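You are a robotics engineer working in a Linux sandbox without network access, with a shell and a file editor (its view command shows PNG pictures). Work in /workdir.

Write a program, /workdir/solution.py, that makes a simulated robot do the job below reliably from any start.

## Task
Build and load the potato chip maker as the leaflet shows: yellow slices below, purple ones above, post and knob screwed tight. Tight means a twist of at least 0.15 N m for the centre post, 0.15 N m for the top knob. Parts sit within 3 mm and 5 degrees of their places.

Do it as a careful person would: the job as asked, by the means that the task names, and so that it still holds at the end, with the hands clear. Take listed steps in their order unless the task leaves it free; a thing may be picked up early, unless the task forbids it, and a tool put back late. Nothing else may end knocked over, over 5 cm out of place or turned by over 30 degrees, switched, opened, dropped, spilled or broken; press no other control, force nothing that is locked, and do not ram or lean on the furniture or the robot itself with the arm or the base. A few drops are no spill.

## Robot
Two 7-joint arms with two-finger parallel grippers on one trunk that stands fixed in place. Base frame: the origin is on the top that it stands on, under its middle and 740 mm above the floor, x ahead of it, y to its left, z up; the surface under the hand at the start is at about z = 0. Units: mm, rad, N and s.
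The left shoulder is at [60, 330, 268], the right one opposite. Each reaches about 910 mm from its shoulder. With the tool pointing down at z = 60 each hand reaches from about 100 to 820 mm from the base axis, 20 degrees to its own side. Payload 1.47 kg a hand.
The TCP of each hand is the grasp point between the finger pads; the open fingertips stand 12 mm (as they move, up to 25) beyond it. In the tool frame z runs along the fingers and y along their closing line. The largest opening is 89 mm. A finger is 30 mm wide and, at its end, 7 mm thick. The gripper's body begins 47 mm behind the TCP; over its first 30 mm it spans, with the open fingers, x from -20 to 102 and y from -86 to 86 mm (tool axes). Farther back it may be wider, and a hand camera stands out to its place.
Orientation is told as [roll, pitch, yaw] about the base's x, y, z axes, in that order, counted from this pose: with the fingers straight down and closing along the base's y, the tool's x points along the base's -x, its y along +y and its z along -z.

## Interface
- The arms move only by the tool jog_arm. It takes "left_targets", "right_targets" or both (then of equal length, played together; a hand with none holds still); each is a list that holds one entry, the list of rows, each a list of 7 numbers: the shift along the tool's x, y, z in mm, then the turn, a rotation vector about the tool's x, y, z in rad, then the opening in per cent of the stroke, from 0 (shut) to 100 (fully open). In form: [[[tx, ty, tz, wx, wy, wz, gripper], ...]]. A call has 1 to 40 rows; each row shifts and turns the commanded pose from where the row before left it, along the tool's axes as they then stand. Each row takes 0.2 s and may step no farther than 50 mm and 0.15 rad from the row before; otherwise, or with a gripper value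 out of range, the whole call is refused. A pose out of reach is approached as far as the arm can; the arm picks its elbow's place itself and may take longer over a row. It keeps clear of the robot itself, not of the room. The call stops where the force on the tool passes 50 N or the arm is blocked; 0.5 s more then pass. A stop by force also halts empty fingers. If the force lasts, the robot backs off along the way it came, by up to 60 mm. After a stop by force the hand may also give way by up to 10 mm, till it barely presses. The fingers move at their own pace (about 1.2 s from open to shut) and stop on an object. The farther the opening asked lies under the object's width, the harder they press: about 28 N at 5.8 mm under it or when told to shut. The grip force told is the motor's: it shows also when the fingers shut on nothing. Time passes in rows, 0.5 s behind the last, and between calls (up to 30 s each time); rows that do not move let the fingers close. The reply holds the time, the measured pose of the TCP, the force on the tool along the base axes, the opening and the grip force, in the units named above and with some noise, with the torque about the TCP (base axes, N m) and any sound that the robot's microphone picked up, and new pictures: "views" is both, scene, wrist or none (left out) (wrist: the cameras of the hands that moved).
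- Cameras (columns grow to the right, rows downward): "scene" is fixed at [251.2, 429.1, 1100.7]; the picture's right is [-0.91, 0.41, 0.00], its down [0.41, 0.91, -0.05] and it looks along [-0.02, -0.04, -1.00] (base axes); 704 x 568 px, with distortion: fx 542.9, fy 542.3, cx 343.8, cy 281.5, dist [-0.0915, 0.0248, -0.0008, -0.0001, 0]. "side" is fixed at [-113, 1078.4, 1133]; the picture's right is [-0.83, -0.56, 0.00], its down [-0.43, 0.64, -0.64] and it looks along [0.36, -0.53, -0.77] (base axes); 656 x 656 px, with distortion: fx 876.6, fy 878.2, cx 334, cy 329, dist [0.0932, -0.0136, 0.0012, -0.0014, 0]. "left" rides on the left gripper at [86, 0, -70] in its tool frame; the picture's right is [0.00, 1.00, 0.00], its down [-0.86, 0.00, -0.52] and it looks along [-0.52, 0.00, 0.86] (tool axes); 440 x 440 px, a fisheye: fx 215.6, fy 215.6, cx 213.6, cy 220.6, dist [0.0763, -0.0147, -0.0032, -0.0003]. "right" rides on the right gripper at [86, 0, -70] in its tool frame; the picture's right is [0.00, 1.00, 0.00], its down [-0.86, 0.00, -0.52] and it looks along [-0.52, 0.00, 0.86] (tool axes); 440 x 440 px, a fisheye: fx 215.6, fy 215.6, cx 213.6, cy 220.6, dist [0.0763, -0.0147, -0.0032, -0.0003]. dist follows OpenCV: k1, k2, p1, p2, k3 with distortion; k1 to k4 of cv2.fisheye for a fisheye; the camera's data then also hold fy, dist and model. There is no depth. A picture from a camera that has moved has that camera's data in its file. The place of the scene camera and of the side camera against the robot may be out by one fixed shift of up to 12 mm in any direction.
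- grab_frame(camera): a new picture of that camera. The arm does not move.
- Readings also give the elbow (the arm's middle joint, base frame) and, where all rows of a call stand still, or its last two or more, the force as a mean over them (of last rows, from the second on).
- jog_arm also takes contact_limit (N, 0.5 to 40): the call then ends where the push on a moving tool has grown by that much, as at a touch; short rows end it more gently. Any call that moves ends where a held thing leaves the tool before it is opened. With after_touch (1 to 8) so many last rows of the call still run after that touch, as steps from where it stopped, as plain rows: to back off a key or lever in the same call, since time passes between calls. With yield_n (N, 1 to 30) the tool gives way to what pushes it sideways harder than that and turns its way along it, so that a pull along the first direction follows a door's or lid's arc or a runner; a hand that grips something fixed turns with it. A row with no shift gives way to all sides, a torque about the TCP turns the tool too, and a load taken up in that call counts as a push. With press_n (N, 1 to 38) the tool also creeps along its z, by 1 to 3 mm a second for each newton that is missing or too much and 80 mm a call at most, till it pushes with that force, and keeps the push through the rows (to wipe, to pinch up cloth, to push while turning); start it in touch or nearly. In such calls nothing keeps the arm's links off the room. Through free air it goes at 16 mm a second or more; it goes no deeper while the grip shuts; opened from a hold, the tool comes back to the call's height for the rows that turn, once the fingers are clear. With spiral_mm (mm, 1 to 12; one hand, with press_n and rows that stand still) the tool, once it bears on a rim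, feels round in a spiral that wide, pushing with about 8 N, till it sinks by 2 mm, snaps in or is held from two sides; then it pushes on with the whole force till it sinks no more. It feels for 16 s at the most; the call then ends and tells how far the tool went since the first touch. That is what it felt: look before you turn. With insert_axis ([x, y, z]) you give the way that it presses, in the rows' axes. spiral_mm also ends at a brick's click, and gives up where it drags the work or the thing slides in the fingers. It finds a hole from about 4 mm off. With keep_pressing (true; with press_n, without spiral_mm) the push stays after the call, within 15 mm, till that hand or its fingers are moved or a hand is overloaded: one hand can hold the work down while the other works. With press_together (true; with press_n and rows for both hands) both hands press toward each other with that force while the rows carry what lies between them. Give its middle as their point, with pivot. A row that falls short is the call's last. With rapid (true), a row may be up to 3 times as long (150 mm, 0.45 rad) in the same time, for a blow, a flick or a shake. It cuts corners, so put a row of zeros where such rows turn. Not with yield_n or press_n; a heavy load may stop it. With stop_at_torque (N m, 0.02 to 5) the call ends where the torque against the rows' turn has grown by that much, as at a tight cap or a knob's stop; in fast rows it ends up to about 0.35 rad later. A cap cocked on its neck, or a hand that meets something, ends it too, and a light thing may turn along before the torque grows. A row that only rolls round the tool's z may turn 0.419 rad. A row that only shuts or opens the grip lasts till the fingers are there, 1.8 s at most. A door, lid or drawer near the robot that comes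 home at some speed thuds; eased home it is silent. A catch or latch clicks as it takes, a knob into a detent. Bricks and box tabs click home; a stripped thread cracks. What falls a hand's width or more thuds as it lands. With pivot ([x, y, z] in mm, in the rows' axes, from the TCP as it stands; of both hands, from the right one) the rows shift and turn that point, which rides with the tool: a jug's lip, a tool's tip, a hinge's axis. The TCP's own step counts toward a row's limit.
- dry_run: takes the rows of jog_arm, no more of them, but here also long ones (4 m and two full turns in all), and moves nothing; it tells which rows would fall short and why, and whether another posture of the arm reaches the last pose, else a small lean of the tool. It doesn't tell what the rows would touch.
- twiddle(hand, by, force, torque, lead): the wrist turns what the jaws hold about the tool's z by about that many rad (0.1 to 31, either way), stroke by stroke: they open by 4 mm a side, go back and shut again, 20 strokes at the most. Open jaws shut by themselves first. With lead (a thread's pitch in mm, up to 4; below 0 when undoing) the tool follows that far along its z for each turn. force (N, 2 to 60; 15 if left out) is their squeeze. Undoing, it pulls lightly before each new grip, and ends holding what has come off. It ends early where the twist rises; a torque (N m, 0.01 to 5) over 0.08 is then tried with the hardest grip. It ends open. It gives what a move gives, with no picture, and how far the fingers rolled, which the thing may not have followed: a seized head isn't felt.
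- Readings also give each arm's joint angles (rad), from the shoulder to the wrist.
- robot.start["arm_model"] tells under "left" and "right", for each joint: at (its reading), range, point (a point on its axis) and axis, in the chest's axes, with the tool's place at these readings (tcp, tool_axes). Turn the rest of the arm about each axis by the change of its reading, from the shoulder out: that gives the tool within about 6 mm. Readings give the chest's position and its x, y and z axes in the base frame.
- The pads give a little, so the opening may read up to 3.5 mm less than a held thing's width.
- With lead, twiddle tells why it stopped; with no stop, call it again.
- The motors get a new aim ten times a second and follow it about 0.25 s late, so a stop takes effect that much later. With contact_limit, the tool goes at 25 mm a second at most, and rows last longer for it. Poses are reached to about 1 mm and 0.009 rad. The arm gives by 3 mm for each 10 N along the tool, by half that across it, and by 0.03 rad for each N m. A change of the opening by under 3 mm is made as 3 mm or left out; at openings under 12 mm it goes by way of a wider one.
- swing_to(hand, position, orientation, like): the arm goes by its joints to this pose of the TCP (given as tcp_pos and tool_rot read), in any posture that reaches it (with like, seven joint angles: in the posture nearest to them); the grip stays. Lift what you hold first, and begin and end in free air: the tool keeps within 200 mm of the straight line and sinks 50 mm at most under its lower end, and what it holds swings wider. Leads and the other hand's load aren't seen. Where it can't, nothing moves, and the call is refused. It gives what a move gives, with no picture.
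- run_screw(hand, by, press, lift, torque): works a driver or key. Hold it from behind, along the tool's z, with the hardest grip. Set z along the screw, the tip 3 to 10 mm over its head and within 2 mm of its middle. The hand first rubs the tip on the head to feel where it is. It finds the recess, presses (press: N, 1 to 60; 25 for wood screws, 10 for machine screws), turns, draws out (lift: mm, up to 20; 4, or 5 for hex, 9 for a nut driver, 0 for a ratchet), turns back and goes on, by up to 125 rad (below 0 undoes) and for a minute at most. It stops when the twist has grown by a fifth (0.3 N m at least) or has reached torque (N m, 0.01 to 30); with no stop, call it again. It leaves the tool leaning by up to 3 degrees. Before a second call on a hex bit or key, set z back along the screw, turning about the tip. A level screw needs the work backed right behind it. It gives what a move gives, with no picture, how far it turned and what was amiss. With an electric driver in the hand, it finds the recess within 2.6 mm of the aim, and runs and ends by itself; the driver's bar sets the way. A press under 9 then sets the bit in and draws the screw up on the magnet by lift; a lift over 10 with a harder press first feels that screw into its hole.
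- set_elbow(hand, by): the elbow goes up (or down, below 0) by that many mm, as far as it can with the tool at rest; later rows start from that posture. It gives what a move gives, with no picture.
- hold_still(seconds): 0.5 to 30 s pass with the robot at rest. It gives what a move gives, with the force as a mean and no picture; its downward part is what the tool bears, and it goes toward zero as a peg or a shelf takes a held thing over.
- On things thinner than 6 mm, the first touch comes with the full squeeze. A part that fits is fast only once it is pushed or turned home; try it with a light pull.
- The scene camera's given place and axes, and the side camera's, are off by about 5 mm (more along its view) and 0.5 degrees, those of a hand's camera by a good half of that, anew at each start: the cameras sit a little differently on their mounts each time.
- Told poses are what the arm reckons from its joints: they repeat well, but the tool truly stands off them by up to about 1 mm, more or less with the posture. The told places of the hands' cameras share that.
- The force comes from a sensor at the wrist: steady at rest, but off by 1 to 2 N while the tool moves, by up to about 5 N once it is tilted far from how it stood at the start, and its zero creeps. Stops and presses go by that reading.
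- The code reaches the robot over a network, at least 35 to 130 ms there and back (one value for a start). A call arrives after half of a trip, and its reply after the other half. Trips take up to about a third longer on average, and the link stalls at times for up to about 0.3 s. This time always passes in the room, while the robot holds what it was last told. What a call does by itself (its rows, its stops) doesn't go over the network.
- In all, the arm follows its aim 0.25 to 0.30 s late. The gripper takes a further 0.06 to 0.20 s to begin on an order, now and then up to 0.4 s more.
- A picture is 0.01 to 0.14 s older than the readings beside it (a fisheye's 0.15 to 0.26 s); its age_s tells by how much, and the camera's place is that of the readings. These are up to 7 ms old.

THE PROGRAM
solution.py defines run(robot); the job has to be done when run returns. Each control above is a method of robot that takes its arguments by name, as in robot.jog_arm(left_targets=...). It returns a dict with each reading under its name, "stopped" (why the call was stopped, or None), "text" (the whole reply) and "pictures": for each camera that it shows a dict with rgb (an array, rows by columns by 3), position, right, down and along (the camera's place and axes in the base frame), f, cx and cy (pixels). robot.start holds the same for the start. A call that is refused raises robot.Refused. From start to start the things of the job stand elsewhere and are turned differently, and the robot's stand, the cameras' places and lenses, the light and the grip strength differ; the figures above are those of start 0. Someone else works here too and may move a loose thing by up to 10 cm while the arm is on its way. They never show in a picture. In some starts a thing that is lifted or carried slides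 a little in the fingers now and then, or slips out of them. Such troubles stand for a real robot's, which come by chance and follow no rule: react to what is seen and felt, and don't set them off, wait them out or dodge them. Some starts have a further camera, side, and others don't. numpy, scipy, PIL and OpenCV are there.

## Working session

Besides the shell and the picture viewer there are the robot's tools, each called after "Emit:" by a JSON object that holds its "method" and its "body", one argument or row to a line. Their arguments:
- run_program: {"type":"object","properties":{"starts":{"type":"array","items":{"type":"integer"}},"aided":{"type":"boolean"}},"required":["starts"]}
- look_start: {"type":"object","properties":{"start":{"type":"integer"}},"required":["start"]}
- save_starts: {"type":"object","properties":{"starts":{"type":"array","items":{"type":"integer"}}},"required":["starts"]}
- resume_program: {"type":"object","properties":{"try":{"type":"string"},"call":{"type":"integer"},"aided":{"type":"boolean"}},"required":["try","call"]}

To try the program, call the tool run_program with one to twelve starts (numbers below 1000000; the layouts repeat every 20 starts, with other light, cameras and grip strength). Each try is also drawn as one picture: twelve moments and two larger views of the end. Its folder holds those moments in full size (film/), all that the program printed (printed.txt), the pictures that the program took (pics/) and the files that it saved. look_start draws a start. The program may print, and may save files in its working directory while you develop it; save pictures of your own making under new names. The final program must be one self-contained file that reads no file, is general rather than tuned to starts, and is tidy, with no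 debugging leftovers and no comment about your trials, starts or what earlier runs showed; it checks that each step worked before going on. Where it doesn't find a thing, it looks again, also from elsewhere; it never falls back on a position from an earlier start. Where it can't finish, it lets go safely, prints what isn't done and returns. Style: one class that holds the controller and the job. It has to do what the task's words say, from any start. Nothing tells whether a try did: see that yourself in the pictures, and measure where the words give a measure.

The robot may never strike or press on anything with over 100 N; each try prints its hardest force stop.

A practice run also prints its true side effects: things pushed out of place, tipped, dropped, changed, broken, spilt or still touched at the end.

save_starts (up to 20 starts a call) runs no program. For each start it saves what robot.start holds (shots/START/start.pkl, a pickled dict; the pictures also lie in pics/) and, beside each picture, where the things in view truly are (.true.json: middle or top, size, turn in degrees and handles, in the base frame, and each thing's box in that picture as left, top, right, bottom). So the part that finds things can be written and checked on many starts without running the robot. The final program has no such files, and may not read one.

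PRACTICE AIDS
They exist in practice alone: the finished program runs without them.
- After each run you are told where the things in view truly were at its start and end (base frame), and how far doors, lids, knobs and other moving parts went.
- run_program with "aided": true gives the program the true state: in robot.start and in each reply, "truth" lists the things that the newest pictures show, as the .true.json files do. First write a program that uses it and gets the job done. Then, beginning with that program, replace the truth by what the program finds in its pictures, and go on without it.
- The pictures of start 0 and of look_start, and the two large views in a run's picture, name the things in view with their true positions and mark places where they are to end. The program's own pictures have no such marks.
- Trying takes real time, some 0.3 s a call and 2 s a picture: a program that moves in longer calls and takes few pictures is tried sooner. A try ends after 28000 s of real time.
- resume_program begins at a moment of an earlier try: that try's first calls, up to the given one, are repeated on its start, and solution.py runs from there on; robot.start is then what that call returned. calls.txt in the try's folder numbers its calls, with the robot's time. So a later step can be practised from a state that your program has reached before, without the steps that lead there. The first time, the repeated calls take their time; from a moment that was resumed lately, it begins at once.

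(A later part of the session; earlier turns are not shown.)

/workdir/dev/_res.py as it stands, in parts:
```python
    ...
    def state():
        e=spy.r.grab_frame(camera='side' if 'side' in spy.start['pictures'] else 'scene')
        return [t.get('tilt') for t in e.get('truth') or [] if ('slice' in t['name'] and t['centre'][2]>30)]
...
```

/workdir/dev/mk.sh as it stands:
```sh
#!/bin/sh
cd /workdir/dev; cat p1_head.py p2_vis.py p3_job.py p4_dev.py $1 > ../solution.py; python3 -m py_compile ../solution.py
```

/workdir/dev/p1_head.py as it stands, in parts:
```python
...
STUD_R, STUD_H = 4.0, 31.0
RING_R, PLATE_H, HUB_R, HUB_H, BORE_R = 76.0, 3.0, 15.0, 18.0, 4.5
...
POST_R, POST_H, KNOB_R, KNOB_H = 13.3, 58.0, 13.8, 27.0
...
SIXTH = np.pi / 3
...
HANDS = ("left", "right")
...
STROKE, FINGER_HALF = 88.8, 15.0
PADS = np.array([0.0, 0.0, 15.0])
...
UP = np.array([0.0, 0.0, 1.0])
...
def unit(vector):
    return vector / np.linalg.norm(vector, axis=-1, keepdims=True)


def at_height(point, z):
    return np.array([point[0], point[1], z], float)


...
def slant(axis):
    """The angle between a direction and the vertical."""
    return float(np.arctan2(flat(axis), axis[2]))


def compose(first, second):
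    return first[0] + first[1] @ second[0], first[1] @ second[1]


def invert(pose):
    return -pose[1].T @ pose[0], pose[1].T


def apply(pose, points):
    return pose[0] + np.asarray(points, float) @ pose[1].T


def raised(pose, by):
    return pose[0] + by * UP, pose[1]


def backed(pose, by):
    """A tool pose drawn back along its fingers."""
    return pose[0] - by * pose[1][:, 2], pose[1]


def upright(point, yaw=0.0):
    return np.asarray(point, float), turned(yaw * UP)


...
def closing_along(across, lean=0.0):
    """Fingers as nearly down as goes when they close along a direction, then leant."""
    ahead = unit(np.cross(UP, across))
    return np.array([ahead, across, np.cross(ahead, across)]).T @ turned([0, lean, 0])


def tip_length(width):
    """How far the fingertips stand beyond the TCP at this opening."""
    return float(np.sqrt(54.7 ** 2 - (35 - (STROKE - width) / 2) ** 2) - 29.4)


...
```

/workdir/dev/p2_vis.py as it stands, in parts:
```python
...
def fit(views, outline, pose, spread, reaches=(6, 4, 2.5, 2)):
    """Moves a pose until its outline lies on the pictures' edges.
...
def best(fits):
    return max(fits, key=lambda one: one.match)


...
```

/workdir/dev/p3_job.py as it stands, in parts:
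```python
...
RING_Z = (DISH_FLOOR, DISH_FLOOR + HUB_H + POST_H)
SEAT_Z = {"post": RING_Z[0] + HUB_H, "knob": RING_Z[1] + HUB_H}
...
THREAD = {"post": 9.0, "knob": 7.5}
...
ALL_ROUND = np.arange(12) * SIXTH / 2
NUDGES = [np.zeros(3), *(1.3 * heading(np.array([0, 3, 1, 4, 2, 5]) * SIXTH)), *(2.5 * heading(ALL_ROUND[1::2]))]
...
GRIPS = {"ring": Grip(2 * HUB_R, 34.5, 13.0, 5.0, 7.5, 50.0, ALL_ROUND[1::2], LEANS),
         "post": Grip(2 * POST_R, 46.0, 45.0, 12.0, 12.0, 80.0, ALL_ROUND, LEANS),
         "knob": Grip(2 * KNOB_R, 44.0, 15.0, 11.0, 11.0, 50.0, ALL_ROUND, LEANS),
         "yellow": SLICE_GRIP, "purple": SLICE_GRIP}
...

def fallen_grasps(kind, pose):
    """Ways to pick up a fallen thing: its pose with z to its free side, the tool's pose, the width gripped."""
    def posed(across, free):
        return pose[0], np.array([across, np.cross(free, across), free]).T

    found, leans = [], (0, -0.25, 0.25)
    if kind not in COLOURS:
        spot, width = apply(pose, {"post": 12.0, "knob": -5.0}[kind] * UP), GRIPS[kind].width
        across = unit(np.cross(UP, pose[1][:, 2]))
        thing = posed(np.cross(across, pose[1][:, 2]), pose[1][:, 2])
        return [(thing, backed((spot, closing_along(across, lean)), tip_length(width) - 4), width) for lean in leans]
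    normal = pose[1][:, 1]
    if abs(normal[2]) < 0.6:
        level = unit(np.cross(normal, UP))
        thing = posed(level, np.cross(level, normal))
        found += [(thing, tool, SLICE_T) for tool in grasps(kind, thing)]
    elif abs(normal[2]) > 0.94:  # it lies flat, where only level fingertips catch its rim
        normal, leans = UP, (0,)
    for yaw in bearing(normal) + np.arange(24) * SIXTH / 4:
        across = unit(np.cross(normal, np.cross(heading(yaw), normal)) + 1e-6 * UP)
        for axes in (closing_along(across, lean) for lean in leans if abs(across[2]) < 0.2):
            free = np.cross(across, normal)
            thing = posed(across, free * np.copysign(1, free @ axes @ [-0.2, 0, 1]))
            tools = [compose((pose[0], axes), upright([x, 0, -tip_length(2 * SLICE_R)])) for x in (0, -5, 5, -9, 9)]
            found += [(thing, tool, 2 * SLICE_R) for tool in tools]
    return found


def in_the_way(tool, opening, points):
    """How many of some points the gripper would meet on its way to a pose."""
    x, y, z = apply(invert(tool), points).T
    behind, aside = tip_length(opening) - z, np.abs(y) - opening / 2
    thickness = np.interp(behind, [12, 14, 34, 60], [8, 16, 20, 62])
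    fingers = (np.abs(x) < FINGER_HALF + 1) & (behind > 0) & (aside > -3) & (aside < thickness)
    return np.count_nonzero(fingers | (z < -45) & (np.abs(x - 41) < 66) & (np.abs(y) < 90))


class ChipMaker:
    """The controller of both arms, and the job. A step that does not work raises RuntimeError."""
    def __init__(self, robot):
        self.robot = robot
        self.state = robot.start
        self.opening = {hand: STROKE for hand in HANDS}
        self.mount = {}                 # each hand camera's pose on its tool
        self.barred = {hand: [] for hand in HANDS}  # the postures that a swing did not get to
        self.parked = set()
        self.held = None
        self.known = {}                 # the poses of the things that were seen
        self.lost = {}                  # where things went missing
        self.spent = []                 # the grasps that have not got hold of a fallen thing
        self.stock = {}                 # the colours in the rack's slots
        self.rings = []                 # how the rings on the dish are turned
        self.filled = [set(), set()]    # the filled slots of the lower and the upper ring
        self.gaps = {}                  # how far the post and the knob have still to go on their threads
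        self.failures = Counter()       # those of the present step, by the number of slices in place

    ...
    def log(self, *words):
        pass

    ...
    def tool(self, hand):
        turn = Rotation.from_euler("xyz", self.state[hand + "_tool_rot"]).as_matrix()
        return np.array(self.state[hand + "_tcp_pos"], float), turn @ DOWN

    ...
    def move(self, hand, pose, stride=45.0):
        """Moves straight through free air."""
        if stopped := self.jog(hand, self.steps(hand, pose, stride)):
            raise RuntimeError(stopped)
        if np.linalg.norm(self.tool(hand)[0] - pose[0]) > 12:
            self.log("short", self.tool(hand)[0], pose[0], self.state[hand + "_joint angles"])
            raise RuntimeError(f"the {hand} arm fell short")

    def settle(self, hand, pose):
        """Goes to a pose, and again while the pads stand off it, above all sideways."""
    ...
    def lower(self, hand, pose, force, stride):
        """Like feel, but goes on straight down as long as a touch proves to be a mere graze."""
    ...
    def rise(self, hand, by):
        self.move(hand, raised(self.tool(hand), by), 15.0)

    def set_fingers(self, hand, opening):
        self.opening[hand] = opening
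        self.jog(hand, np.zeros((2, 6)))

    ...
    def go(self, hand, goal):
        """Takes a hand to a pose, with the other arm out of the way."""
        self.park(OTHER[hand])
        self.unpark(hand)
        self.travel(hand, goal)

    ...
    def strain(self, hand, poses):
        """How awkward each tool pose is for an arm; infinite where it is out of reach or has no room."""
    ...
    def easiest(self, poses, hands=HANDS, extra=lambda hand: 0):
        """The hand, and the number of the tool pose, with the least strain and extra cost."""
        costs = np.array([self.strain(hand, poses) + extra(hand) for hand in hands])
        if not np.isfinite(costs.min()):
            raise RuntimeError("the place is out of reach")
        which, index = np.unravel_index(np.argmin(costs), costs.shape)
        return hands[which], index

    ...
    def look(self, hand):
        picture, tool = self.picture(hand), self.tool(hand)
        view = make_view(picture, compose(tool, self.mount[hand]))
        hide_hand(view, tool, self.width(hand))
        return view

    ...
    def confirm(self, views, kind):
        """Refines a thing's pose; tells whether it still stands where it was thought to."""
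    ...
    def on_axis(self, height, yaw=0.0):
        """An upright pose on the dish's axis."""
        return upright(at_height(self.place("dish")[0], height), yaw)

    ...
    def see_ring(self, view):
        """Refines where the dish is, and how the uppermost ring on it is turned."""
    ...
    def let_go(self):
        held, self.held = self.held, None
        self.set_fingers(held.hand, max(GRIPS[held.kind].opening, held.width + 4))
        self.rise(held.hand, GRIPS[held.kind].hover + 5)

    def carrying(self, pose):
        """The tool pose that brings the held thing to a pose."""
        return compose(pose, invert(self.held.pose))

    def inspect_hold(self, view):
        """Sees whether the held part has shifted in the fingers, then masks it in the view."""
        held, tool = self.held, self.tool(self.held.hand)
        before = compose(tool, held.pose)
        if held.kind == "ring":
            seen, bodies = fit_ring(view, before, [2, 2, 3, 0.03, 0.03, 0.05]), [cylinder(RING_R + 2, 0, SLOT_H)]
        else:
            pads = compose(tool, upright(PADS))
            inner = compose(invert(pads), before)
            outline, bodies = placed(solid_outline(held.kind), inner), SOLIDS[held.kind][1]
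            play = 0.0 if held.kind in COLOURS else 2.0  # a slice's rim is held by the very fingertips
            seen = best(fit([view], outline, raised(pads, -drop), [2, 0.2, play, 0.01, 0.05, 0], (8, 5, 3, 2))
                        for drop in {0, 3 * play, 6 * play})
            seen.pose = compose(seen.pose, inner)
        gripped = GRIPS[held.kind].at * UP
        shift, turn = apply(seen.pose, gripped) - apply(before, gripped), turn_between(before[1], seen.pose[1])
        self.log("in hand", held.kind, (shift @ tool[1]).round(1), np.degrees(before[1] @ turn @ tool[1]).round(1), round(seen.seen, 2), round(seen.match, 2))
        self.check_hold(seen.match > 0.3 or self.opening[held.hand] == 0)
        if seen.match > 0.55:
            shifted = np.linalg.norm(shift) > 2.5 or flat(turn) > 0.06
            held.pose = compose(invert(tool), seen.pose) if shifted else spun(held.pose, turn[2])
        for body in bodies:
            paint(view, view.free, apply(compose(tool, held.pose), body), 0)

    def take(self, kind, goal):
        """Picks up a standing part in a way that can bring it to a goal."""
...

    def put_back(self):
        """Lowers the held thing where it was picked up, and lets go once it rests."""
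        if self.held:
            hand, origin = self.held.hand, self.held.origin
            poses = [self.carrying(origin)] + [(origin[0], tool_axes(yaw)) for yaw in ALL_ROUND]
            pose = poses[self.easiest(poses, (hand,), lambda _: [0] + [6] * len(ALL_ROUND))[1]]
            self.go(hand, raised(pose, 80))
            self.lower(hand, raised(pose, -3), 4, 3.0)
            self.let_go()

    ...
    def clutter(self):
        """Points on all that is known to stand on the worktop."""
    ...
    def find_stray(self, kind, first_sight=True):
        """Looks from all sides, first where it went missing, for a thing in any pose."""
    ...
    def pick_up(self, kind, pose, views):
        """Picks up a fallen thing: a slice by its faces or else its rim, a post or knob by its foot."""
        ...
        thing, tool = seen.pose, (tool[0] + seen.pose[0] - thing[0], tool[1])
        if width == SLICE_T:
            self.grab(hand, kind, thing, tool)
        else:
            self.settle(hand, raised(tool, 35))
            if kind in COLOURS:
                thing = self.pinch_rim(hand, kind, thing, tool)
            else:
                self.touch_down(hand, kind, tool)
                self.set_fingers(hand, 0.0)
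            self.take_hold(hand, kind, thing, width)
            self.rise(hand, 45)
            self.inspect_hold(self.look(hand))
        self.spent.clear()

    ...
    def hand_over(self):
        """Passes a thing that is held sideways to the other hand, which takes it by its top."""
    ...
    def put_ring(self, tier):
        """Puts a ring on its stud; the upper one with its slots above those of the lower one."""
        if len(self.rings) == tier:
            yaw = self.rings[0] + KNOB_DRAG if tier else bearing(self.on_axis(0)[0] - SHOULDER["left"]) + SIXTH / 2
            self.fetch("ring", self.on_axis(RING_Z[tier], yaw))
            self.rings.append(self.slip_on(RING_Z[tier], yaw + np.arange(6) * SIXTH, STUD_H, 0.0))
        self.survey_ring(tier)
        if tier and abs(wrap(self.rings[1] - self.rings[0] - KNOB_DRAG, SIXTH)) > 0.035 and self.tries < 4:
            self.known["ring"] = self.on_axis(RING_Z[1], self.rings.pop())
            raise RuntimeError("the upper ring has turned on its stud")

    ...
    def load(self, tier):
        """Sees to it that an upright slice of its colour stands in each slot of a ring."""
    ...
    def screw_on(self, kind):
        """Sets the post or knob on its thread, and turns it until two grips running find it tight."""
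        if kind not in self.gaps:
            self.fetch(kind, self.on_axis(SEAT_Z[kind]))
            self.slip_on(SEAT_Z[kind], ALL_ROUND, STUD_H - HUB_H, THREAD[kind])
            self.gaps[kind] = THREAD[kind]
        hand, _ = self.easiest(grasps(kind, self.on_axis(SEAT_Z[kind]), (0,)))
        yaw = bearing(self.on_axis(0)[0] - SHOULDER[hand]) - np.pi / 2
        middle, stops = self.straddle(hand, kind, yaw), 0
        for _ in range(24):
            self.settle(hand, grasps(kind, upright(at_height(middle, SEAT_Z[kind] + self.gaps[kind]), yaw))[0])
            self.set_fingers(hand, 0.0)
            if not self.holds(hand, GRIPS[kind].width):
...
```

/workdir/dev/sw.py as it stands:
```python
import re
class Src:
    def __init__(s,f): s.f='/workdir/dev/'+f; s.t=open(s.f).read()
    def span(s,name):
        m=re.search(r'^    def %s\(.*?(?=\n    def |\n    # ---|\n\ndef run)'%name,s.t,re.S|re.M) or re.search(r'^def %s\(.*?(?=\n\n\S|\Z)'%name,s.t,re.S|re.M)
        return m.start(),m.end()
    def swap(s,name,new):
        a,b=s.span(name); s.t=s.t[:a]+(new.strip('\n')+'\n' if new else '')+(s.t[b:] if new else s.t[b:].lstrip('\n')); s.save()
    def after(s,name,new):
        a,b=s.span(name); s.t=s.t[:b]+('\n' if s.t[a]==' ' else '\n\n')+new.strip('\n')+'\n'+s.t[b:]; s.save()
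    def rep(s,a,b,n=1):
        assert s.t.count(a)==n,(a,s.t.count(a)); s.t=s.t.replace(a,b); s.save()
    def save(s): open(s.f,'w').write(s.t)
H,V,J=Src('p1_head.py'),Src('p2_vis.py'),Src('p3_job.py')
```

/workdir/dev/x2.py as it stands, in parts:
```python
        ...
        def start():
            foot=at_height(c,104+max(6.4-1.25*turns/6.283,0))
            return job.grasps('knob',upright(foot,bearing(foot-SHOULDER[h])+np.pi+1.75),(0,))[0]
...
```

```bash
cd /workdir/dev; cp p3_job.py p3_v7.bak; cp p2_vis.py p2_v7.bak; python3 - <<'E'
from sw import *
for n in ('pick_up','fallen_grasps','take','put_back','fetch','touch_down'):
    a,b=J.span(n); print(J.t[a:b])
J.rep('''            seen = best(fit([view], outline, raised(pads, -drop), [2, 0.2, play, 0.01, 0.05, 0], (8, 5, 3, 2))
                        for drop in {0, 3 * play, 6 * play})
''','''            seen = fit([view], outline, pads, [2, 0.2, play, 0.01, 0.05, 0], (8, 5, 3, 2))
''')
J.swap('slip_on','''
    def hover(self, height, yaws):
        """Brings the held part above a height on the dish's axis and looks at both; gives the yaw that it took."""
        hand = self.held.hand
        tools = [self.carrying(self.on_axis(height + 23, yaw)) for yaw in yaws]
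        index = self.easiest(tools, (hand,))[1]
        self.go(hand, tools[index])
        view = self.look(hand)
        self.inspect_hold(view)
        if self.held.kind == "knob":
            self.see_ring(view)
        elif not self.confirm([view], "dish"):
            raise RuntimeError("the dish was moved")
        return yaws[index]

    def touch_tip(self, tip, yaws):
        """Feels for a stud's tip with the held part's foot, beside its bore; gives the tool's height there."""
        held, yaw = self.held, self.hover(tip, yaws)
        beside = compose(self.carrying(self.on_axis(tip, yaw)), upright([0, 8, 0]))
        self.move(held.hand, raised(beside, 20))
        slid = self.lower(held.hand, raised(beside, -8), 4, 1.5) - 8
        height = self.tool(held.hand)[0][2]
        self.log("tip", held.kind, slid, self.state[held.hand + "_contact_force"])
        self.rise(held.hand, 15)
        if slid < -6:
            raise RuntimeError(f"the stud is not felt under the {held.kind}")
        if abs(slid) > 2.5:
            held.pose = compose(invert(beside), raised(compose(beside, held.pose), -slid))
        return height

    def slip_on(self, tier, yaws, depth):
        """Lowers the held part over a tier's stud, and lets go once it is felt to have sunk by about that depth."""
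        hand, tip = self.held.hand, RING_Z[tier] + STUD_H
        height = self.touch_tip(tip, yaws) - depth
        for nudge in NUDGES:
            yaw = self.hover(tip, yaws)
            position, axes = self.carrying(compose(self.on_axis(tip, yaw), upright(nudge)))
            seat = at_height(position, height), axes
            self.settle(hand, raised(seat, depth + 3))
            left = self.lower(hand, raised(seat, -3), 4, max(depth / 12, 1)) - 3
            self.log("slip on", self.held.kind, left, (self.tool(hand)[0] - seat[0]) @ seat[1], self.state[hand + "_contact_force"])
            if left < min(depth / 4, 2.5):
                self.let_go()
                return yaw
            self.rise(hand, max(depth - left, 0) + 10)
        raise RuntimeError(f"the {self.held.kind} does not go onto its stud")
''')
J.rep('self.slip_on(RING_Z[tier], yaw + np.arange(6) * SIXTH, STUD_H, 0.0)','self.slip_on(tier, yaw + np.arange(6) * SIXTH, STUD_H)')
J.rep('self.slip_on(SEAT_Z[kind], ALL_ROUND, STUD_H - HUB_H, THREAD[kind])','self.slip_on(len(self.gaps), ALL_ROUND, STUD_H - HUB_H - THREAD[kind])')
E
cat _h2.py
```

```text
    def pick_up(self, kind, pose, views):
        """Picks up a fallen thing: a slice by its faces or else its rim, a post or knob by its foot."""
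        def cost(thing, tool, width):
            above, beside = (in_the_way(raised(tool, by), max(width + 6, 22), clutter) for by in (30, 2))
            toward_camera = thing[1][:, 2] @ tool[1][:, 0] > 0.3
            repeats = sum(max(tool[1][:, 0] @ axes[:, 0], 0) for _, axes in self.spent)
            return np.inf if above else 2 * np.sqrt(beside) + width / 10 + 2 * toward_camera + 2 * repeats

        clutter = self.clutter()
        ground = max(clutter[np.linalg.norm(clutter - pose[0], axis=1) < 7, 2], default=0.0)
        options = fallen_grasps(kind, raised(pose, max(ground + SLICE_T / 2 - pose[0][2], 0)))
        costs = np.array([cost(*option) for option in options])
        hand, index = self.easiest([tool for _, tool, _ in options], extra=lambda one: costs + (one in self.parked))
        thing, tool, width = options[index]
        self.spent.append(tool)
        self.opening[hand] = max(width + 6, 22)
        self.go(hand, raised(tool, 45))
        seen = fit([*views, self.look(hand)], solid_outline(kind), thing, [3, 3, 3, 0, 0, 0])
        self.log("pick", hand, width, costs[index], seen.pose[0] - thing[0], seen.match, "yaw", bearing(-tool[1][:, 0]), "slant", slant(-tool[1][:, 2]))
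        thing, tool = seen.pose, (tool[0] + seen.pose[0] - thing[0], tool[1])
        if width == SLICE_T:
            self.grab(hand, kind, thing, tool)
        else:
            self.settle(hand, raised(tool, 35))
            if kind in COLOURS:
                thing = self.pinch_rim(hand, kind, thing, tool)
            else:
                self.touch_down(hand, kind, tool)
                self.set_fingers(hand, 0.0)
            self.take_hold(hand, kind, thing, width)
            self.rise(hand, 45)
            self.inspect_hold(self.look(hand))
        self.spent.clear()

def fallen_grasps(kind, pose):
    """Ways to pick up a fallen thing: its pose with z to its free side, the tool's pose, the width gripped."""
    def posed(across, free):
        return pose[0], np.array([across, np.cross(free, across), free]).T

    found, leans = [], (0, -0.25, 0.25)
    if kind not in COLOURS:
        spot, width = apply(pose, {"post": 12.0, "knob": -5.0}[kind] * UP), GRIPS[kind].width
        across = unit(np.cross(UP, pose[1][:, 2]))
        thing = posed(np.cross(across, pose[1][:, 2]), pose[1][:, 2])
        return [(thing, backed((spot, closing_along(across, lean)), tip_length(width) - 4), width) for lean in leans]
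    normal = pose[1][:, 1]
    if abs(normal[2]) < 0.6:
        level = unit(np.cross(normal, UP))
        thing = posed(level, np.cross(level, normal))
        found += [(thing, tool, SLICE_T) for tool in grasps(kind, thing)]
    elif abs(normal[2]) > 0.94:  # it lies flat, where only level fingertips catch its rim
        normal, leans = UP, (0,)
    for yaw in bearing(normal) + np.arange(24) * SIXTH / 4:
        across = unit(np.cross(normal, np.cross(heading(yaw), normal)) + 1e-6 * UP)
        for axes in (closing_along(across, lean) for lean in leans if abs(across[2]) < 0.2):
            free = np.cross(across, normal)
            thing = posed(across, free * np.copysign(1, free @ axes @ [-0.2, 0, 1]))
            tools = [compose((pose[0], axes), upright([x, 0, -tip_length(2 * SLICE_R)])) for x in (0, -5, 5, -9, 9)]
            found += [(thing, tool, 2 * SLICE_R) for tool in tools]
    return found

    def take(self, kind, goal):
        """Picks up a standing part in a way that can bring it to a goal."""
        grip, pose = GRIPS[kind], self.place(kind)

        def arrival(hand):
            costs = self.strain(hand, grasps(kind, goal)).reshape(len(grip.leans), -1)
            return np.repeat(costs.min(1), len(grip.turns))

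        hand, index = self.easiest(grasps(kind, pose), extra=arrival)
        self.opening[hand] = grip.opening
        views = []
        if kind != "ring":
            asides = [raised(grasps(kind, spun(pose, turn))[index], 110) for turn in (-1.5, 1.5, -0.7, 0.7, 0)]
            self.go(hand, asides[self.easiest(asides, (hand,), lambda _: [0, 0, 3, 3, 9])[1]])
            views.append(self.look(hand))
        self.go(hand, raised(grasps(kind, pose)[index], grip.hover))
        if not self.confirm(views + [self.look(hand)], kind):
            raise RuntimeError(f"the {kind} was moved")
        pose = self.known.pop(kind)
        self.grab(hand, kind, pose, grasps(kind, pose)[index])

    def put_back(self):
        """Lowers the held thing where it was picked up, and lets go once it rests."""
        if self.held:
            hand, origin = self.held.hand, self.held.origin
            poses = [self.carrying(origin)] + [(origin[0], tool_axes(yaw)) for yaw in ALL_ROUND]
            pose = poses[self.easiest(poses, (hand,), lambda _: [0] + [6] * len(ALL_ROUND))[1]]
            self.go(hand, raised(pose, 80))
            self.lower(hand, raised(pose, -3), 4, 3.0)
            self.let_go()

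    def fetch(self, kind, goal):
        """Gets hold of a part by its top, wherever it stands or lies."""
        if not self.held and kind in self.lost:
            pose, views = self.find_stray(kind)
            if slant(pose[1][:, 2]) < 0.6:
                self.known[kind] = pose if kind == "ring" else upright(pose[0])
                del self.lost[kind]
            elif slant(pose[1][:, 2]) < 2.2:
                self.pick_up(kind, pose, views)
            else:
                raise RuntimeError(f"the {kind} lies upside down")
        if not self.held:
            self.take(kind, goal)
        self.hand_over()

    def touch_down(self, hand, kind, tool):
        """Lowers the open fingers round a lying thing until they touch what it lies on."""
        if self.feel(hand, raised(tool, 8), 3) < 2:
            self.settle(hand, raised(tool, 8))
        left = self.feel(hand, raised(tool, -5), 3, 1.0)
        self.log("pick down", left, (self.tool(hand)[0] - tool[0]) @ tool[1], self.state[hand + "_contact_force"])
        if left > max(7, 6 + self.tries):
            raise RuntimeError(f"the fingers met something on their way round the {name_of(kind)}")


def dev_more(job):
    # drops carried things on purpose, to exercise the recovery
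    rng=np.random.default_rng(int(job.robot.start['right_tcp_pos'][2]*10)+SEED)
    orig=job.travel; count=Counter()
    def travel(hand,goal):
        h=job.held
        if h and h.hand==hand and h.kind in DROP and count[h.kind]<DROP[h.kind] and job.tool(hand)[0][2]<130 and job.opening[hand]==0 and h.pose[1][2,2]<-.6 and not job.tries:
            count[h.kind]+=1
            s=job.tool(hand); f=rng.uniform(0,1)**2*FAR; z=rng.uniform(120,200) if f<.1 else 200
            job.move(hand,(at_height(s[0],max(z,s[0][2])),s[1]))
            to=(at_height(s[0]+f*(goal[0]-s[0]),z),s[1]@turned(f*turn_between(s[1],goal[1])*.5))
            st=job.steps(hand,to,15.); d=np.array(st[-1])
            rows=[[*map(float,x),0.] for x in st]+[[*map(float,d*.5),(h.width+12)/.888]]*3
            job.log('DROP',h.kind,f,to[0]); job.state=job.robot.jog_arm(**{hand+'_targets':[rows[-40:]]})
            job.set_fingers(hand,0.)
        orig(hand,goal)
    job.travel=travel
    of=job.find_stray
    def find_stray(kind,**k):
        p,v=of(kind,**k)
        T=[t for t in job.state.get('truth') or [] if kind in t['name']]
        if T: t=min(T,key=lambda t:np.linalg.norm(t['centre']-p[0])); job.log('stray truth',t['centre'],t['tilt'],t['yaw'],t['foot_top_z'])
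        return p,v
    job.find_stray=find_stray
DROP={"yellow":2,"purple":2}; SEED=23; FAR=0.5; dev_hook=dev_more
```

```bash
cd /workdir/dev; python3 - <<'E'
from sw import *
J.rep('''        spot, width = apply(pose, {"post": 12.0, "knob": -5.0}[kind] * UP), GRIPS[kind].width
        across = unit(np.cross(UP, pose[1][:, 2]))
        thing = posed(np.cross(across, pose[1][:, 2]), pose[1][:, 2])
        return [(thing, backed((spot, closing_along(across, lean)), tip_length(width) - 4), width) for lean in leans]
''','''        spots = apply(pose, np.outer({"post": (12, POST_H - 3), "knob": (-5,)}[kind], UP))
        across, width = unit(np.cross(UP, pose[1][:, 2])), GRIPS[kind].width
        thing = posed(np.cross(across, pose[1][:, 2]), pose[1][:, 2])
        return [(thing, backed((spot, closing_along(across, lean)), tip_length(width) - 4), width)
                for spot in spots for lean in leans]
''')
J.rep('''def in_the_way(tool, opening, points):''','''def covers_top(thing, tool):
    """Whether the fingers hold a lying post where they leave no room for the other hand."""
    return apply(invert(thing), apply(tool, PADS))[2] > POST_H / 2


def in_the_way(tool, opening, points):''')
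J.rep('''a slice by its faces or else its rim, a post or knob by its foot."""''','''a slice by its faces or else its rim, a post or knob if possible by its foot."""''')
J.rep('''            toward_camera = thing[1][:, 2] @ tool[1][:, 0] > 0.3
''','''            awkward = 2 * (thing[1][:, 2] @ tool[1][:, 0] > 0.3) + 7 * covers_top(thing, tool)
''')
J.rep('width / 10 + 2 * toward_camera + 2 * repeats','width / 10 + awkward + 2 * repeats')
J.rep('''            self.inspect_hold(self.look(hand))
        self.spent.clear()
''','''            self.inspect_hold(self.look(hand))
        self.spent.clear()
        if covers_top(thing, tool):
            self.held.origin = self.clearing + POST_R * UP - POST_H / 2 * thing[1][:, 2], thing[1]
''')
J.swap('fetch','''
    def fetch(self, kind, goal):
        """Gets hold of a part by its top, wherever it stands or lies."""
        if not self.held and kind in self.lost:
            pose, views = self.find_stray(kind)
            if slant(pose[1][:, 2]) < 0.6:
                self.known[kind] = pose if kind == "ring" else upright(pose[0])
                del self.lost[kind]
            elif slant(pose[1][:, 2]) < 2.2:
                self.pick_up(kind, pose, views)
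            else:
                raise RuntimeError(f"the {kind} lies upside down")
        if not self.held:
            self.take(kind, goal)
        elif self.held.pose[1][2, 2] > -0.6 and covers_top(self.held.pose, upright([0, 0, 0])):
            axes = self.held.origin[1]
            self.held.origin = self.clearing + POST_R * UP - POST_H / 2 * axes[:, 2], axes
            self.lost[kind] = self.clearing
            self.put_back()
            raise RuntimeError(f"the {kind} had to be laid aside for a better grip")
        self.hand_over()
''')
J.rep('''        self.spent.clear()
        if covers_top(thing, tool):
            self.held.origin = self.clearing + POST_R * UP - POST_H / 2 * thing[1][:, 2], thing[1]
''','''        self.spent.clear()
''')
J.rep('''        self.spent = []  ''','''        self.clearing = None            # a free place, where a ring has been taken away
        self.spent = []  ''')
J.rep('''            self.fetch("ring", self.on_axis(RING_Z[tier], yaw))
''','''            self.fetch("ring", self.on_axis(RING_Z[tier], yaw))
            self.clearing = self.held.origin[0]
''')
E
cat > _k.py <<'E'

def dev_hook(job):
    job.known['dish']=upright([328,284,0]); job.rings=[np.radians(-36)]; job.filled=[set(range(6)),set()]; job.gaps={'post':9.0}
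    job.parked={'right'}; job.clearing=np.array([426.,-129,3])
    job.set_fingers('left',STROKE); job.rise('left',60)
    plan=job.plan(); job.plan=lambda: plan[:2]+plan[4:8]
E
./mk.sh _k.py
```

```text
(no output)
```

Emit:
{"method": "resume_program", "body": {
  "try": "051_start412",
  "call": 178,
  "aided": true
}}

```text
start 412: the program ran to its end; ended at 428 s after 103 calls; force stops 0; side effects: none; picture: runs/053_start412/film.png
truly, at the start (base frame, mm): drip dish middle [328.0, 284.0, 21.0], turned 170.0 degrees; slotted ring middle [267.0, -201.0, 13.0], turned -97.0 degrees; yellow potato slice middle [232.0, 568.0, 28.0], turned -96.0 degrees; yellow potato slice middle [276.0, 563.0, 28.0], turned -96.0 degrees; yellow potato slice middle [320.0, 559.0, 28.0], turned -96.0 degrees; yellow potato slice middle [364.0, 554.0, 28.0], turned -96.0 degrees; yellow potato slice middle [407.0, 550.0, 28.0], turned -96.0 degrees; yellow potato slice middle [451.0, 546.0, 28.0], turned -96.0 degrees; slotted ring middle [426.0, -129.0, 13.0], turned -97.0 degrees; purple potato slice middle [240.0, 647.0, 28.0], turned -96.0 degrees; purple potato slice middle [284.0, 643.0, 28.0], turned -96.0 degrees; purple potato slice middle [328.0, 638.0, 28.0], turned -96.0 degrees; purple potato slice middle [372.0, 634.0, 28.0], turned -96.0 degrees; purple potato slice middle [415.0, 630.0, 28.0], turned -96.0 degrees; purple potato slice middle [459.0, 625.0, 28.0], turned -96.0 degrees; centre post middle [426.0, -260.0, 49.0], turned 83.0 degrees
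truly, at the end (base frame, mm): drip dish middle [328.0, 284.0, 21.0], turned 170.0 degrees; slotted ring middle [267.0, -201.0, 13.0], turned -97.0 degrees; yellow potato slice middle [367.0, 254.0, 35.0], turned 146.0 degrees; yellow potato slice middle [374.0, 309.0, 35.0], turned -156.0 degrees; yellow potato slice middle [330.0, 336.0, 35.0], turned -96.0 degrees; yellow potato slice middle [324.0, 236.0, 35.0], turned 85.0 degrees; yellow potato slice middle [284.0, 264.0, 35.0], turned -155.0 degrees; yellow potato slice middle [289.0, 315.0, 35.0], turned 144.0 degrees; slotted ring middle [328.0, 285.0, 19.0], turned -35.0 degrees; purple potato slice middle [240.0, 647.0, 28.0], turned -96.0 degrees; purple potato slice middle [284.0, 643.0, 28.0], turned -96.0 degrees; purple potato slice middle [328.0, 638.0, 28.0], turned -96.0 degrees; purple potato slice middle [372.0, 634.0, 28.0], turned -96.0 degrees; purple potato slice middle [415.0, 630.0, 28.0], turned -96.0 degrees; purple potato slice middle [459.0, 625.0, 28.0], turned -96.0 degrees; centre post middle [395.0, 281.0, 28.0], turned 76.0 degrees
Setback: the post is not on its thread.
Setback: the post is not on its thread.
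Setback: the post is not on its thread.
Setback: the fingers met something on their way round the post.
Setback: the fingers met something on their way round the post.
Setback: the fingers met something on their way round the post.
Setback: the fingers met something on their way round the post.
Not done: screwing the centre post tight, checking the yellow slices, putting the upper ring on, screwing the top knob tight.
```

```bash
cd /workdir; cp dev/final_v2.py solution.py; grep -vE "stroke|stopped in row" runs/052_start412/log.txt | cut -c1-170 | head -120
```

```text
grep: runs/052_start412/log.txt: No such file or directory
```

```bash
cd /workdir; ls runs | tail -4; grep -vE "stroke" runs/053_start412/log.txt | cut -c1-210 | head -70; ls runs/053_start412/pics | grep png | tr '\n' ' '
```

```text
051_start417
051_start418
051_start419
053_start412
[2 251.4] STEP calibrate left
[3 252.2] calibrate left 1.0
[3 252.2] STEP calibrate right
[4 253.1] calibrate right 0.9
[4 253.1] STEP screw_on post
[6 255.5] confirm dish [328.3 284.4  -0.2] 0.0 1.0 0.75
[6 255.5] stands [328.35 284.42  37.21] 1.0 0.03
[6 255.5] SETBACK the post is not on its thread
[7 256.9] STEP screw_on post
[9 258.7] confirm dish [328.3 284.3  -0.2] 0.0 1.0 0.7
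[9 258.7] stands [328.28 284.32  36.48] 1.0 0.03
[9 258.7] SETBACK the post is not on its thread
[10 260.1] STEP screw_on post
[12 261.9] confirm dish [328.6 284.   -0.1] 0.0 1.0 0.81
[12 261.9] stands [328.63 284.    36.71] 1.0 0.03
[12 261.9] SETBACK the post is not on its thread
[13 263.3] STEP screw_on post
[19 273.9] stray post [328.63 284.     0.  ] [(array([347.4, 279.3,  36.2]), 100, 0.82, np.float32(0.8)), (array([428.1, 285. ,  11.1]), 63, 0.94, np.float32(0.48))]
[27 290.6] pick right 26.6 16.66 [-0.08 -0.05  0.31] 0.85 yaw 0.02 slant 0.0
[32 295.5]   jog_arm {'stopped': "stopped in row 6 (right hand): the force on the tool changed by as much as was asked"}
[33 297.3]   jog_arm {'stopped': "stopped in row 6 (right hand): the force on the tool changed by as much as was asked"}
[33 297.3] pick down 28.93 [ -0.61   1.04 -23.93] [0.0, 0.0, 1.8]
[33 297.3] SETBACK the fingers met something on their way round the post
[34 298.6] STEP screw_on post
[46 322.7] stray post [347.38 279.28   0.  ] [(array([348.3, 280. ,  37.1]), 101, 0.81, np.float32(0.78))]
[54 340.0] pick right 26.6 19.08 [-0.07 -0.    0.13] 0.83 yaw 0.0 slant 0.0
[59 344.6]   jog_arm {'stopped': "stopped in row 5 (right hand): the force on the tool changed by as much as was asked"}
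[60 346.1]   jog_arm {'stopped': "stopped in row 4 (right hand): the force on the tool changed by as much as was asked"}
[60 346.1] pick down 29.21 [ -0.44   0.82 -24.21] [0.3, 0.4, 0.7]
[60 346.1] SETBACK the fingers met something on their way round the post
[61 347.5] STEP screw_on post
[73 371.3] stray post [348.26 280.05   0.  ] [(array([405.5, 279.5,  25.4]), 79, 0.81, np.float32(0.68)), (array([356.9, 279.6,  34.5]), 100, 0.82, np.float32(0.64))]
[76 377.3] pick left 26.6 9.29 [-0.06  0.06  0.63] 0.54 yaw 3.13 slant 0.25
[78 380.2]   jog_arm {'stopped': "stopped in row 7 (left hand): the force on the tool changed by as much as was asked"}
[79 382.4]   jog_arm {'stopped': "stopped in row 8 (left hand): the force on the tool changed by as much as was asked"}
[79 382.4] pick down 12.87 [-2.44  0.42 -7.5 ] [0.0, 0.0, 0.6]
[79 382.4] SETBACK the fingers met something on their way round the post
[80 383.8] STEP screw_on post
[87 395.9] stray post [400.   279.48   0.  ] [(array([348.9, 279.7,  36.6]), 100, 0.81, np.float32(0.73))]
[95 412.1] pick right 26.6 21.22 [-0.26  0.03 -0.16] 0.76 yaw -0.0 slant 0.0
[97 414.6]   jog_arm {'stopped': "stopped in row 6 (right hand): the force on the tool changed by as much as was asked"}
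[98 417.0]   jog_arm {'stopped': "stopped in row 9 (right hand): the force on the tool changed by as much as was asked"}
[98 417.0] pick down 20.55 [  0.02   1.13 -15.55] [-0.1, 0.2, 0.1]
[98 417.0] SETBACK the fingers met something on their way round the post
[99 418.3] STEP put_back
[99 418.3] STEP park left
[99 418.3] STEP park right
cpu 9
211_left.png 214_left.png 215_right.png 217_left.png 220_left.png 224_left.png 227_left.png 229_left.png 231_left.png 240_right.png 257_left.png 259_left.png 261_left.png 270_right.png 287_left.png 289_left.png 291_left.png 294_left.png 302_left.png 304_left.png 306_left.png 315_right.png 
```

```bash
cd /workdir/dev; cat p1_head.py p2_vis.py p3_job.py > /tmp/S.py; cat > t31.py <<'E'
exec(open('/tmp/S.py').read())
import pickle
np.set_printoptions(suppress=True,precision=2,linewidth=200)
st=pickle.load(open('/workdir/shots/412/start.pkl','rb'))
job=ChipMaker(SimpleNamespace(start=st)); job.__dict__.update(pickle.load(open('/workdir/runs/053_start412/s013.pkl','rb')))
ax=unit(np.array([np.cos(.17),0.02,-np.sin(.17)])); a=unit(np.cross(UP,ax)); pose=(np.array([347.4,279.3,36.2]),np.array([a,np.cross(ax,a),ax]).T)
cl=job.clutter()
for s in (12,45,55,60,65,70):
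  for sg in (1,-1):
    for lean in (0,-.25,.25):
        tool=backed((apply(pose,s*UP),closing_along(a*sg,lean)),tip_length(26.6)-4)
        print(s,sg,lean,[in_the_way(raised(tool,by),32.6,cl) for by in (30,2)],[job.strain(h,[tool])[0].round(1) for h in HANDS],covers_top(pose,tool))
E
python3 t31.py
```

```text
12 1 0 [np.int64(0), np.int64(49)] [np.float64(inf), np.float64(3.1)] False
12 1 -0.25 [np.int64(0), np.int64(44)] [np.float64(inf), np.float64(4.2)] False
12 1 0.25 [np.int64(0), np.int64(57)] [np.float64(inf), np.float64(inf)] False
12 -1 0 [np.int64(0), np.int64(49)] [np.float64(0.0), np.float64(1.0)] False
12 -1 -0.25 [np.int64(0), np.int64(57)] [np.float64(1.5), np.float64(inf)] False
12 -1 0.25 [np.int64(0), np.int64(44)] [np.float64(inf), np.float64(2.1)] False
45 1 0 [np.int64(1), np.int64(24)] [np.float64(inf), np.float64(inf)] True
45 1 -0.25 [np.int64(1), np.int64(38)] [np.float64(inf), np.float64(3.8)] True
45 1 0.25 [np.int64(0), np.int64(14)] [np.float64(inf), np.float64(inf)] True
45 -1 0 [np.int64(1), np.int64(24)] [np.float64(0.0), np.float64(inf)] True
45 -1 -0.25 [np.int64(0), np.int64(14)] [np.float64(1.5), np.float64(inf)] True
45 -1 0.25 [np.int64(1), np.int64(38)] [np.float64(inf), np.float64(2.3)] True
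55 1 0 [np.int64(0), np.int64(11)] [np.float64(inf), np.float64(inf)] True
55 1 -0.25 [np.int64(0), np.int64(21)] [np.float64(inf), np.float64(3.7)] True
55 1 0.25 [np.int64(0), np.int64(4)] [np.float64(inf), np.float64(inf)] True
55 -1 0 [np.int64(0), np.int64(11)] [np.float64(0.0), np.float64(inf)] True
55 -1 -0.25 [np.int64(0), np.int64(4)] [np.float64(1.5), np.float64(inf)] True
55 -1 0.25 [np.int64(0), np.int64(21)] [np.float64(inf), np.float64(2.3)] True
60 1 0 [np.int64(0), np.int64(5)] [np.float64(inf), np.float64(inf)] True
60 1 -0.25 [np.int64(0), np.int64(15)] [np.float64(inf), np.float64(3.7)] True
60 1 0.25 [np.int64(0), np.int64(1)] [np.float64(inf), np.float64(inf)] True
60 -1 0 [np.int64(0), np.int64(5)] [np.float64(0.0), np.float64(inf)] True
60 -1 -0.25 [np.int64(0), np.int64(1)] [np.float64(1.5), np.float64(inf)] True
60 -1 0.25 [np.int64(0), np.int64(15)] [np.float64(inf), np.float64(2.4)] True
65 1 0 [np.int64(0), np.int64(1)] [np.float64(inf), np.float64(inf)] True
65 1 -0.25 [np.int64(0), np.int64(10)] [np.float64(inf), np.float64(3.6)] True
65 1 0.25 [np.int64(0), np.int64(0)] [np.float64(inf), np.float64(inf)] True
65 -1 0 [np.int64(0), np.int64(1)] [np.float64(0.0), np.float64(inf)] True
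65 -1 -0.25 [np.int64(0), np.int64(0)] [np.float64(1.5), np.float64(inf)] True
65 -1 0.25 [np.int64(0), np.int64(10)] [np.float64(inf), np.float64(2.4)] True
70 1 0 [np.int64(0), np.int64(0)] [np.float64(inf), np.float64(inf)] True
70 1 -0.25 [np.int64(0), np.int64(0)] [np.float64(inf), np.float64(3.6)] True
70 1 0.25 [np.int64(0), np.int64(0)] [np.float64(inf), np.float64(inf)] True
70 -1 0 [np.int64(0), np.int64(0)] [np.float64(0.0), np.float64(inf)] True
70 -1 -0.25 [np.int64(0), np.int64(0)] [np.float64(1.5), np.float64(inf)] True
70 -1 0.25 [np.int64(0), np.int64(0)] [np.float64(inf), np.float64(2.4)] True
```

```bash
cd /workdir/dev; python3 - <<'E'
from sw import *
J.rep('''        spots = apply(pose, np.outer({"post": (12, POST_H - 3), "knob": (-5,)}[kind], UP))
''','''        spots = {"post": [(12, 1), (POST_H + 4, 1), (POST_H + 4, -1)], "knob": [(-5, 1)]}[kind]
''')
J.rep('''        return [(thing, backed((spot, closing_along(across, lean)), tip_length(width) - 4), width)
                for spot in spots for lean in leans]
''','''        tools = [(apply(pose, z * UP), closing_along(side * across, lean)) for z, side in spots for lean in leans]
        return [(thing, backed(tool, tip_length(width) - 4), width) for tool in tools]
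''')
E
./mk.sh _k.py
```

```text
(no output)
```

Emit:
{"method": "resume_program", "body": {
  "try": "051_start412",
  "call": 178,
  "aided": true
}}

```text
start 412: the program ran to its end; ended at 380 s after 83 calls; force stops 0; side effects: none; picture: runs/054_start412/film.png
truly, at the start (base frame, mm): drip dish middle [328.0, 284.0, 21.0], turned 170.0 degrees; slotted ring middle [267.0, -201.0, 13.0], turned -97.0 degrees; yellow potato slice middle [232.0, 568.0, 28.0], turned -96.0 degrees; yellow potato slice middle [276.0, 563.0, 28.0], turned -96.0 degrees; yellow potato slice middle [320.0, 559.0, 28.0], turned -96.0 degrees; yellow potato slice middle [364.0, 554.0, 28.0], turned -96.0 degrees; yellow potato slice middle [407.0, 550.0, 28.0], turned -96.0 degrees; yellow potato slice middle [451.0, 546.0, 28.0], turned -96.0 degrees; slotted ring middle [426.0, -129.0, 13.0], turned -97.0 degrees; purple potato slice middle [240.0, 647.0, 28.0], turned -96.0 degrees; purple potato slice middle [284.0, 643.0, 28.0], turned -96.0 degrees; purple potato slice middle [328.0, 638.0, 28.0], turned -96.0 degrees; purple potato slice middle [372.0, 634.0, 28.0], turned -96.0 degrees; purple potato slice middle [415.0, 630.0, 28.0], turned -96.0 degrees; purple potato slice middle [459.0, 625.0, 28.0], turned -96.0 degrees; centre post middle [426.0, -260.0, 49.0], turned 83.0 degrees
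truly, at the end (base frame, mm): drip dish middle [328.0, 284.0, 21.0], turned 170.0 degrees; slotted ring middle [267.0, -201.0, 13.0], turned -97.0 degrees; yellow potato slice middle [368.0, 251.0, 35.0], turned 141.0 degrees; yellow potato slice middle [376.0, 305.0, 35.0], turned -160.0 degrees; yellow potato slice middle [337.0, 334.0, 35.0], turned -100.0 degrees; yellow potato slice middle [321.0, 234.0, 35.0], turned 80.0 degrees; yellow potato slice middle [283.0, 267.0, 35.0], turned -160.0 degrees; yellow potato slice middle [292.0, 315.0, 35.0], turned 140.0 degrees; slotted ring middle [329.0, 284.0, 19.0], turned -39.0 degrees; purple potato slice middle [240.0, 647.0, 28.0], turned -96.0 degrees; purple potato slice middle [284.0, 643.0, 28.0], turned -96.0 degrees; purple potato slice middle [328.0, 638.0, 28.0], turned -96.0 degrees; purple potato slice middle [372.0, 634.0, 28.0], turned -96.0 degrees; purple potato slice middle [415.0, 630.0, 28.0], turned -96.0 degrees; purple potato slice middle [459.0, 625.0, 28.0], turned -96.0 degrees; centre post middle [392.0, 280.0, 29.0], turned 79.0 degrees
Setback: the post is not on its thread.
Setback: the post is not on its thread.
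Setback: the post is not on its thread.
Setback: the fingers met something on their way round the post.
Setback: the fingers met something on their way round the post.
Setback: the fingers met something on their way round the post.
Setback: the fingers met something on their way round the post.
Not done: screwing the centre post tight, checking the yellow slices, putting the upper ring on, screwing the top knob tight.
```

```bash
cd /workdir; cp dev/final_v2.py solution.py; grep -vE "stroke|stopped in row" $(ls -d runs/* | tail -1)/log.txt | cut -c1-170 | tail -n +17 | head -120
```

```text
[13 263.3] STEP screw_on post
[19 273.9] stray post [328.33 284.23   0.  ] [(array([347.5, 279.9,  37.3]), 100, 0.82, np.float32(0.78)), (array([429.1, 286.5,  12.6]), 65, 0.94, np.float32(0.46))]
[22 281.2] pick left 26.6 11.66 [ 0.12 -0.18 -0.18] 0.88 yaw -3.13 slant 0.25
[28 286.9] pick down 36.26 [ -8.07  -0.49 -30.2 ] [-0.3, -0.1, 0.6]
[28 286.9] SETBACK the fingers met something on their way round the post
[29 288.3] STEP screw_on post
[36 300.2] stray post [347.51 279.9    0.  ] [(array([347.8, 279.6,  36. ]), 100, 0.82, np.float32(0.77)), (array([430.9, 270.6,  17.7]), 78, 0.93, np.float32(0.43))]
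[39 306.6] pick left 26.6 13.66 [-0.12 -0.    0.87] 0.82 yaw -3.13 slant 0.25
[42 310.4] pick down 34.16 [ -7.38  -0.55 -28.21] [0.0, -0.3, 0.2]
[42 310.4] SETBACK the fingers met something on their way round the post
[43 311.8] STEP screw_on post
[50 323.3] stray post [347.79 279.55   0.  ] [(array([347.8, 279.4,  36.8]), 101, 0.82, np.float32(0.78))]
[53 329.7] pick left 26.6 15.66 [-0.18  0.12  0.63] 0.81 yaw -3.13 slant 0.25
[56 333.4] pick down 32.3 [ -6.7    0.28 -26.47] [0.0, -0.3, 0.1]
[56 333.4] SETBACK the fingers met something on their way round the post
[57 334.9] STEP screw_on post
[64 346.6] stray post [347.78 279.35   0.  ] [(array([347.7, 279.3,  36.6]), 101, 0.83, np.float32(0.8))]
[72 363.0] pick right 26.6 16.52 [0.   0.06 0.55] 0.85 yaw 0.02 slant 0.0
[78 369.5] pick down 27.9 [  0.25   0.43 -22.9 ] [0.1, 0.4, 0.1]
[78 369.5] SETBACK the fingers met something on their way round the post
[79 370.9] STEP put_back
[79 370.9] STEP park left
[79 370.9] STEP park right
cpu 10
```

```bash
cd /workdir; ls runs/054_start412/film runs/054_start412/pics | grep -v json | tr '\n' ' '; python3 - <<'E'
import json,pickle
for t in json.load(open('shots/412/pics/000_side.true.json')) if isinstance(json.load(open('shots/412/pics/000_side.true.json')),list) else json.load(open('shots/412/pics/000_side.true.json')).get('things'):
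    if 'leaflet' in t['name']: print(t)
E
grep -n "stopped" runs/054_start412/log.txt | cut -c1-200 | head -4
```

```text
runs/054_start412/film: 00_248s.png 01_261s.png 02_261s.png 03_279s.png 04_293s.png 05_310s.png 06_310s.png 07_328s.png 08_346s.png 09_365s.png 10_365s.png 11_380s.png  runs/054_start412/pics: 212_left.png 215_left.png 216_right.png 218_left.png 221_left.png 225_left.png 228_left.png 230_left.png 232_left.png 236_left.png 246_left.png 249_left.png 251_left.png 254_left.png 262_left.png 264_left.png 266_left.png 270_left.png 277_left.png 279_left.png 282_left.png 290_right.png 20:[27 285.4]   jog_arm {'stopped': "stopped in row 2 (left hand): the force on the tool changed by as much as was asked"}
21:[28 286.9]   jog_arm {'stopped': "stopped in row 5 (left hand): the force on the tool changed by as much as was asked"}
27:[41 308.5]   jog_arm {'stopped': "stopped in row 3 (left hand): the force on the tool changed by as much as was asked"}
28:[42 310.4]   jog_arm {'stopped': "stopped in row 7 (left hand): the force on the tool changed by as much as was asked"}
```

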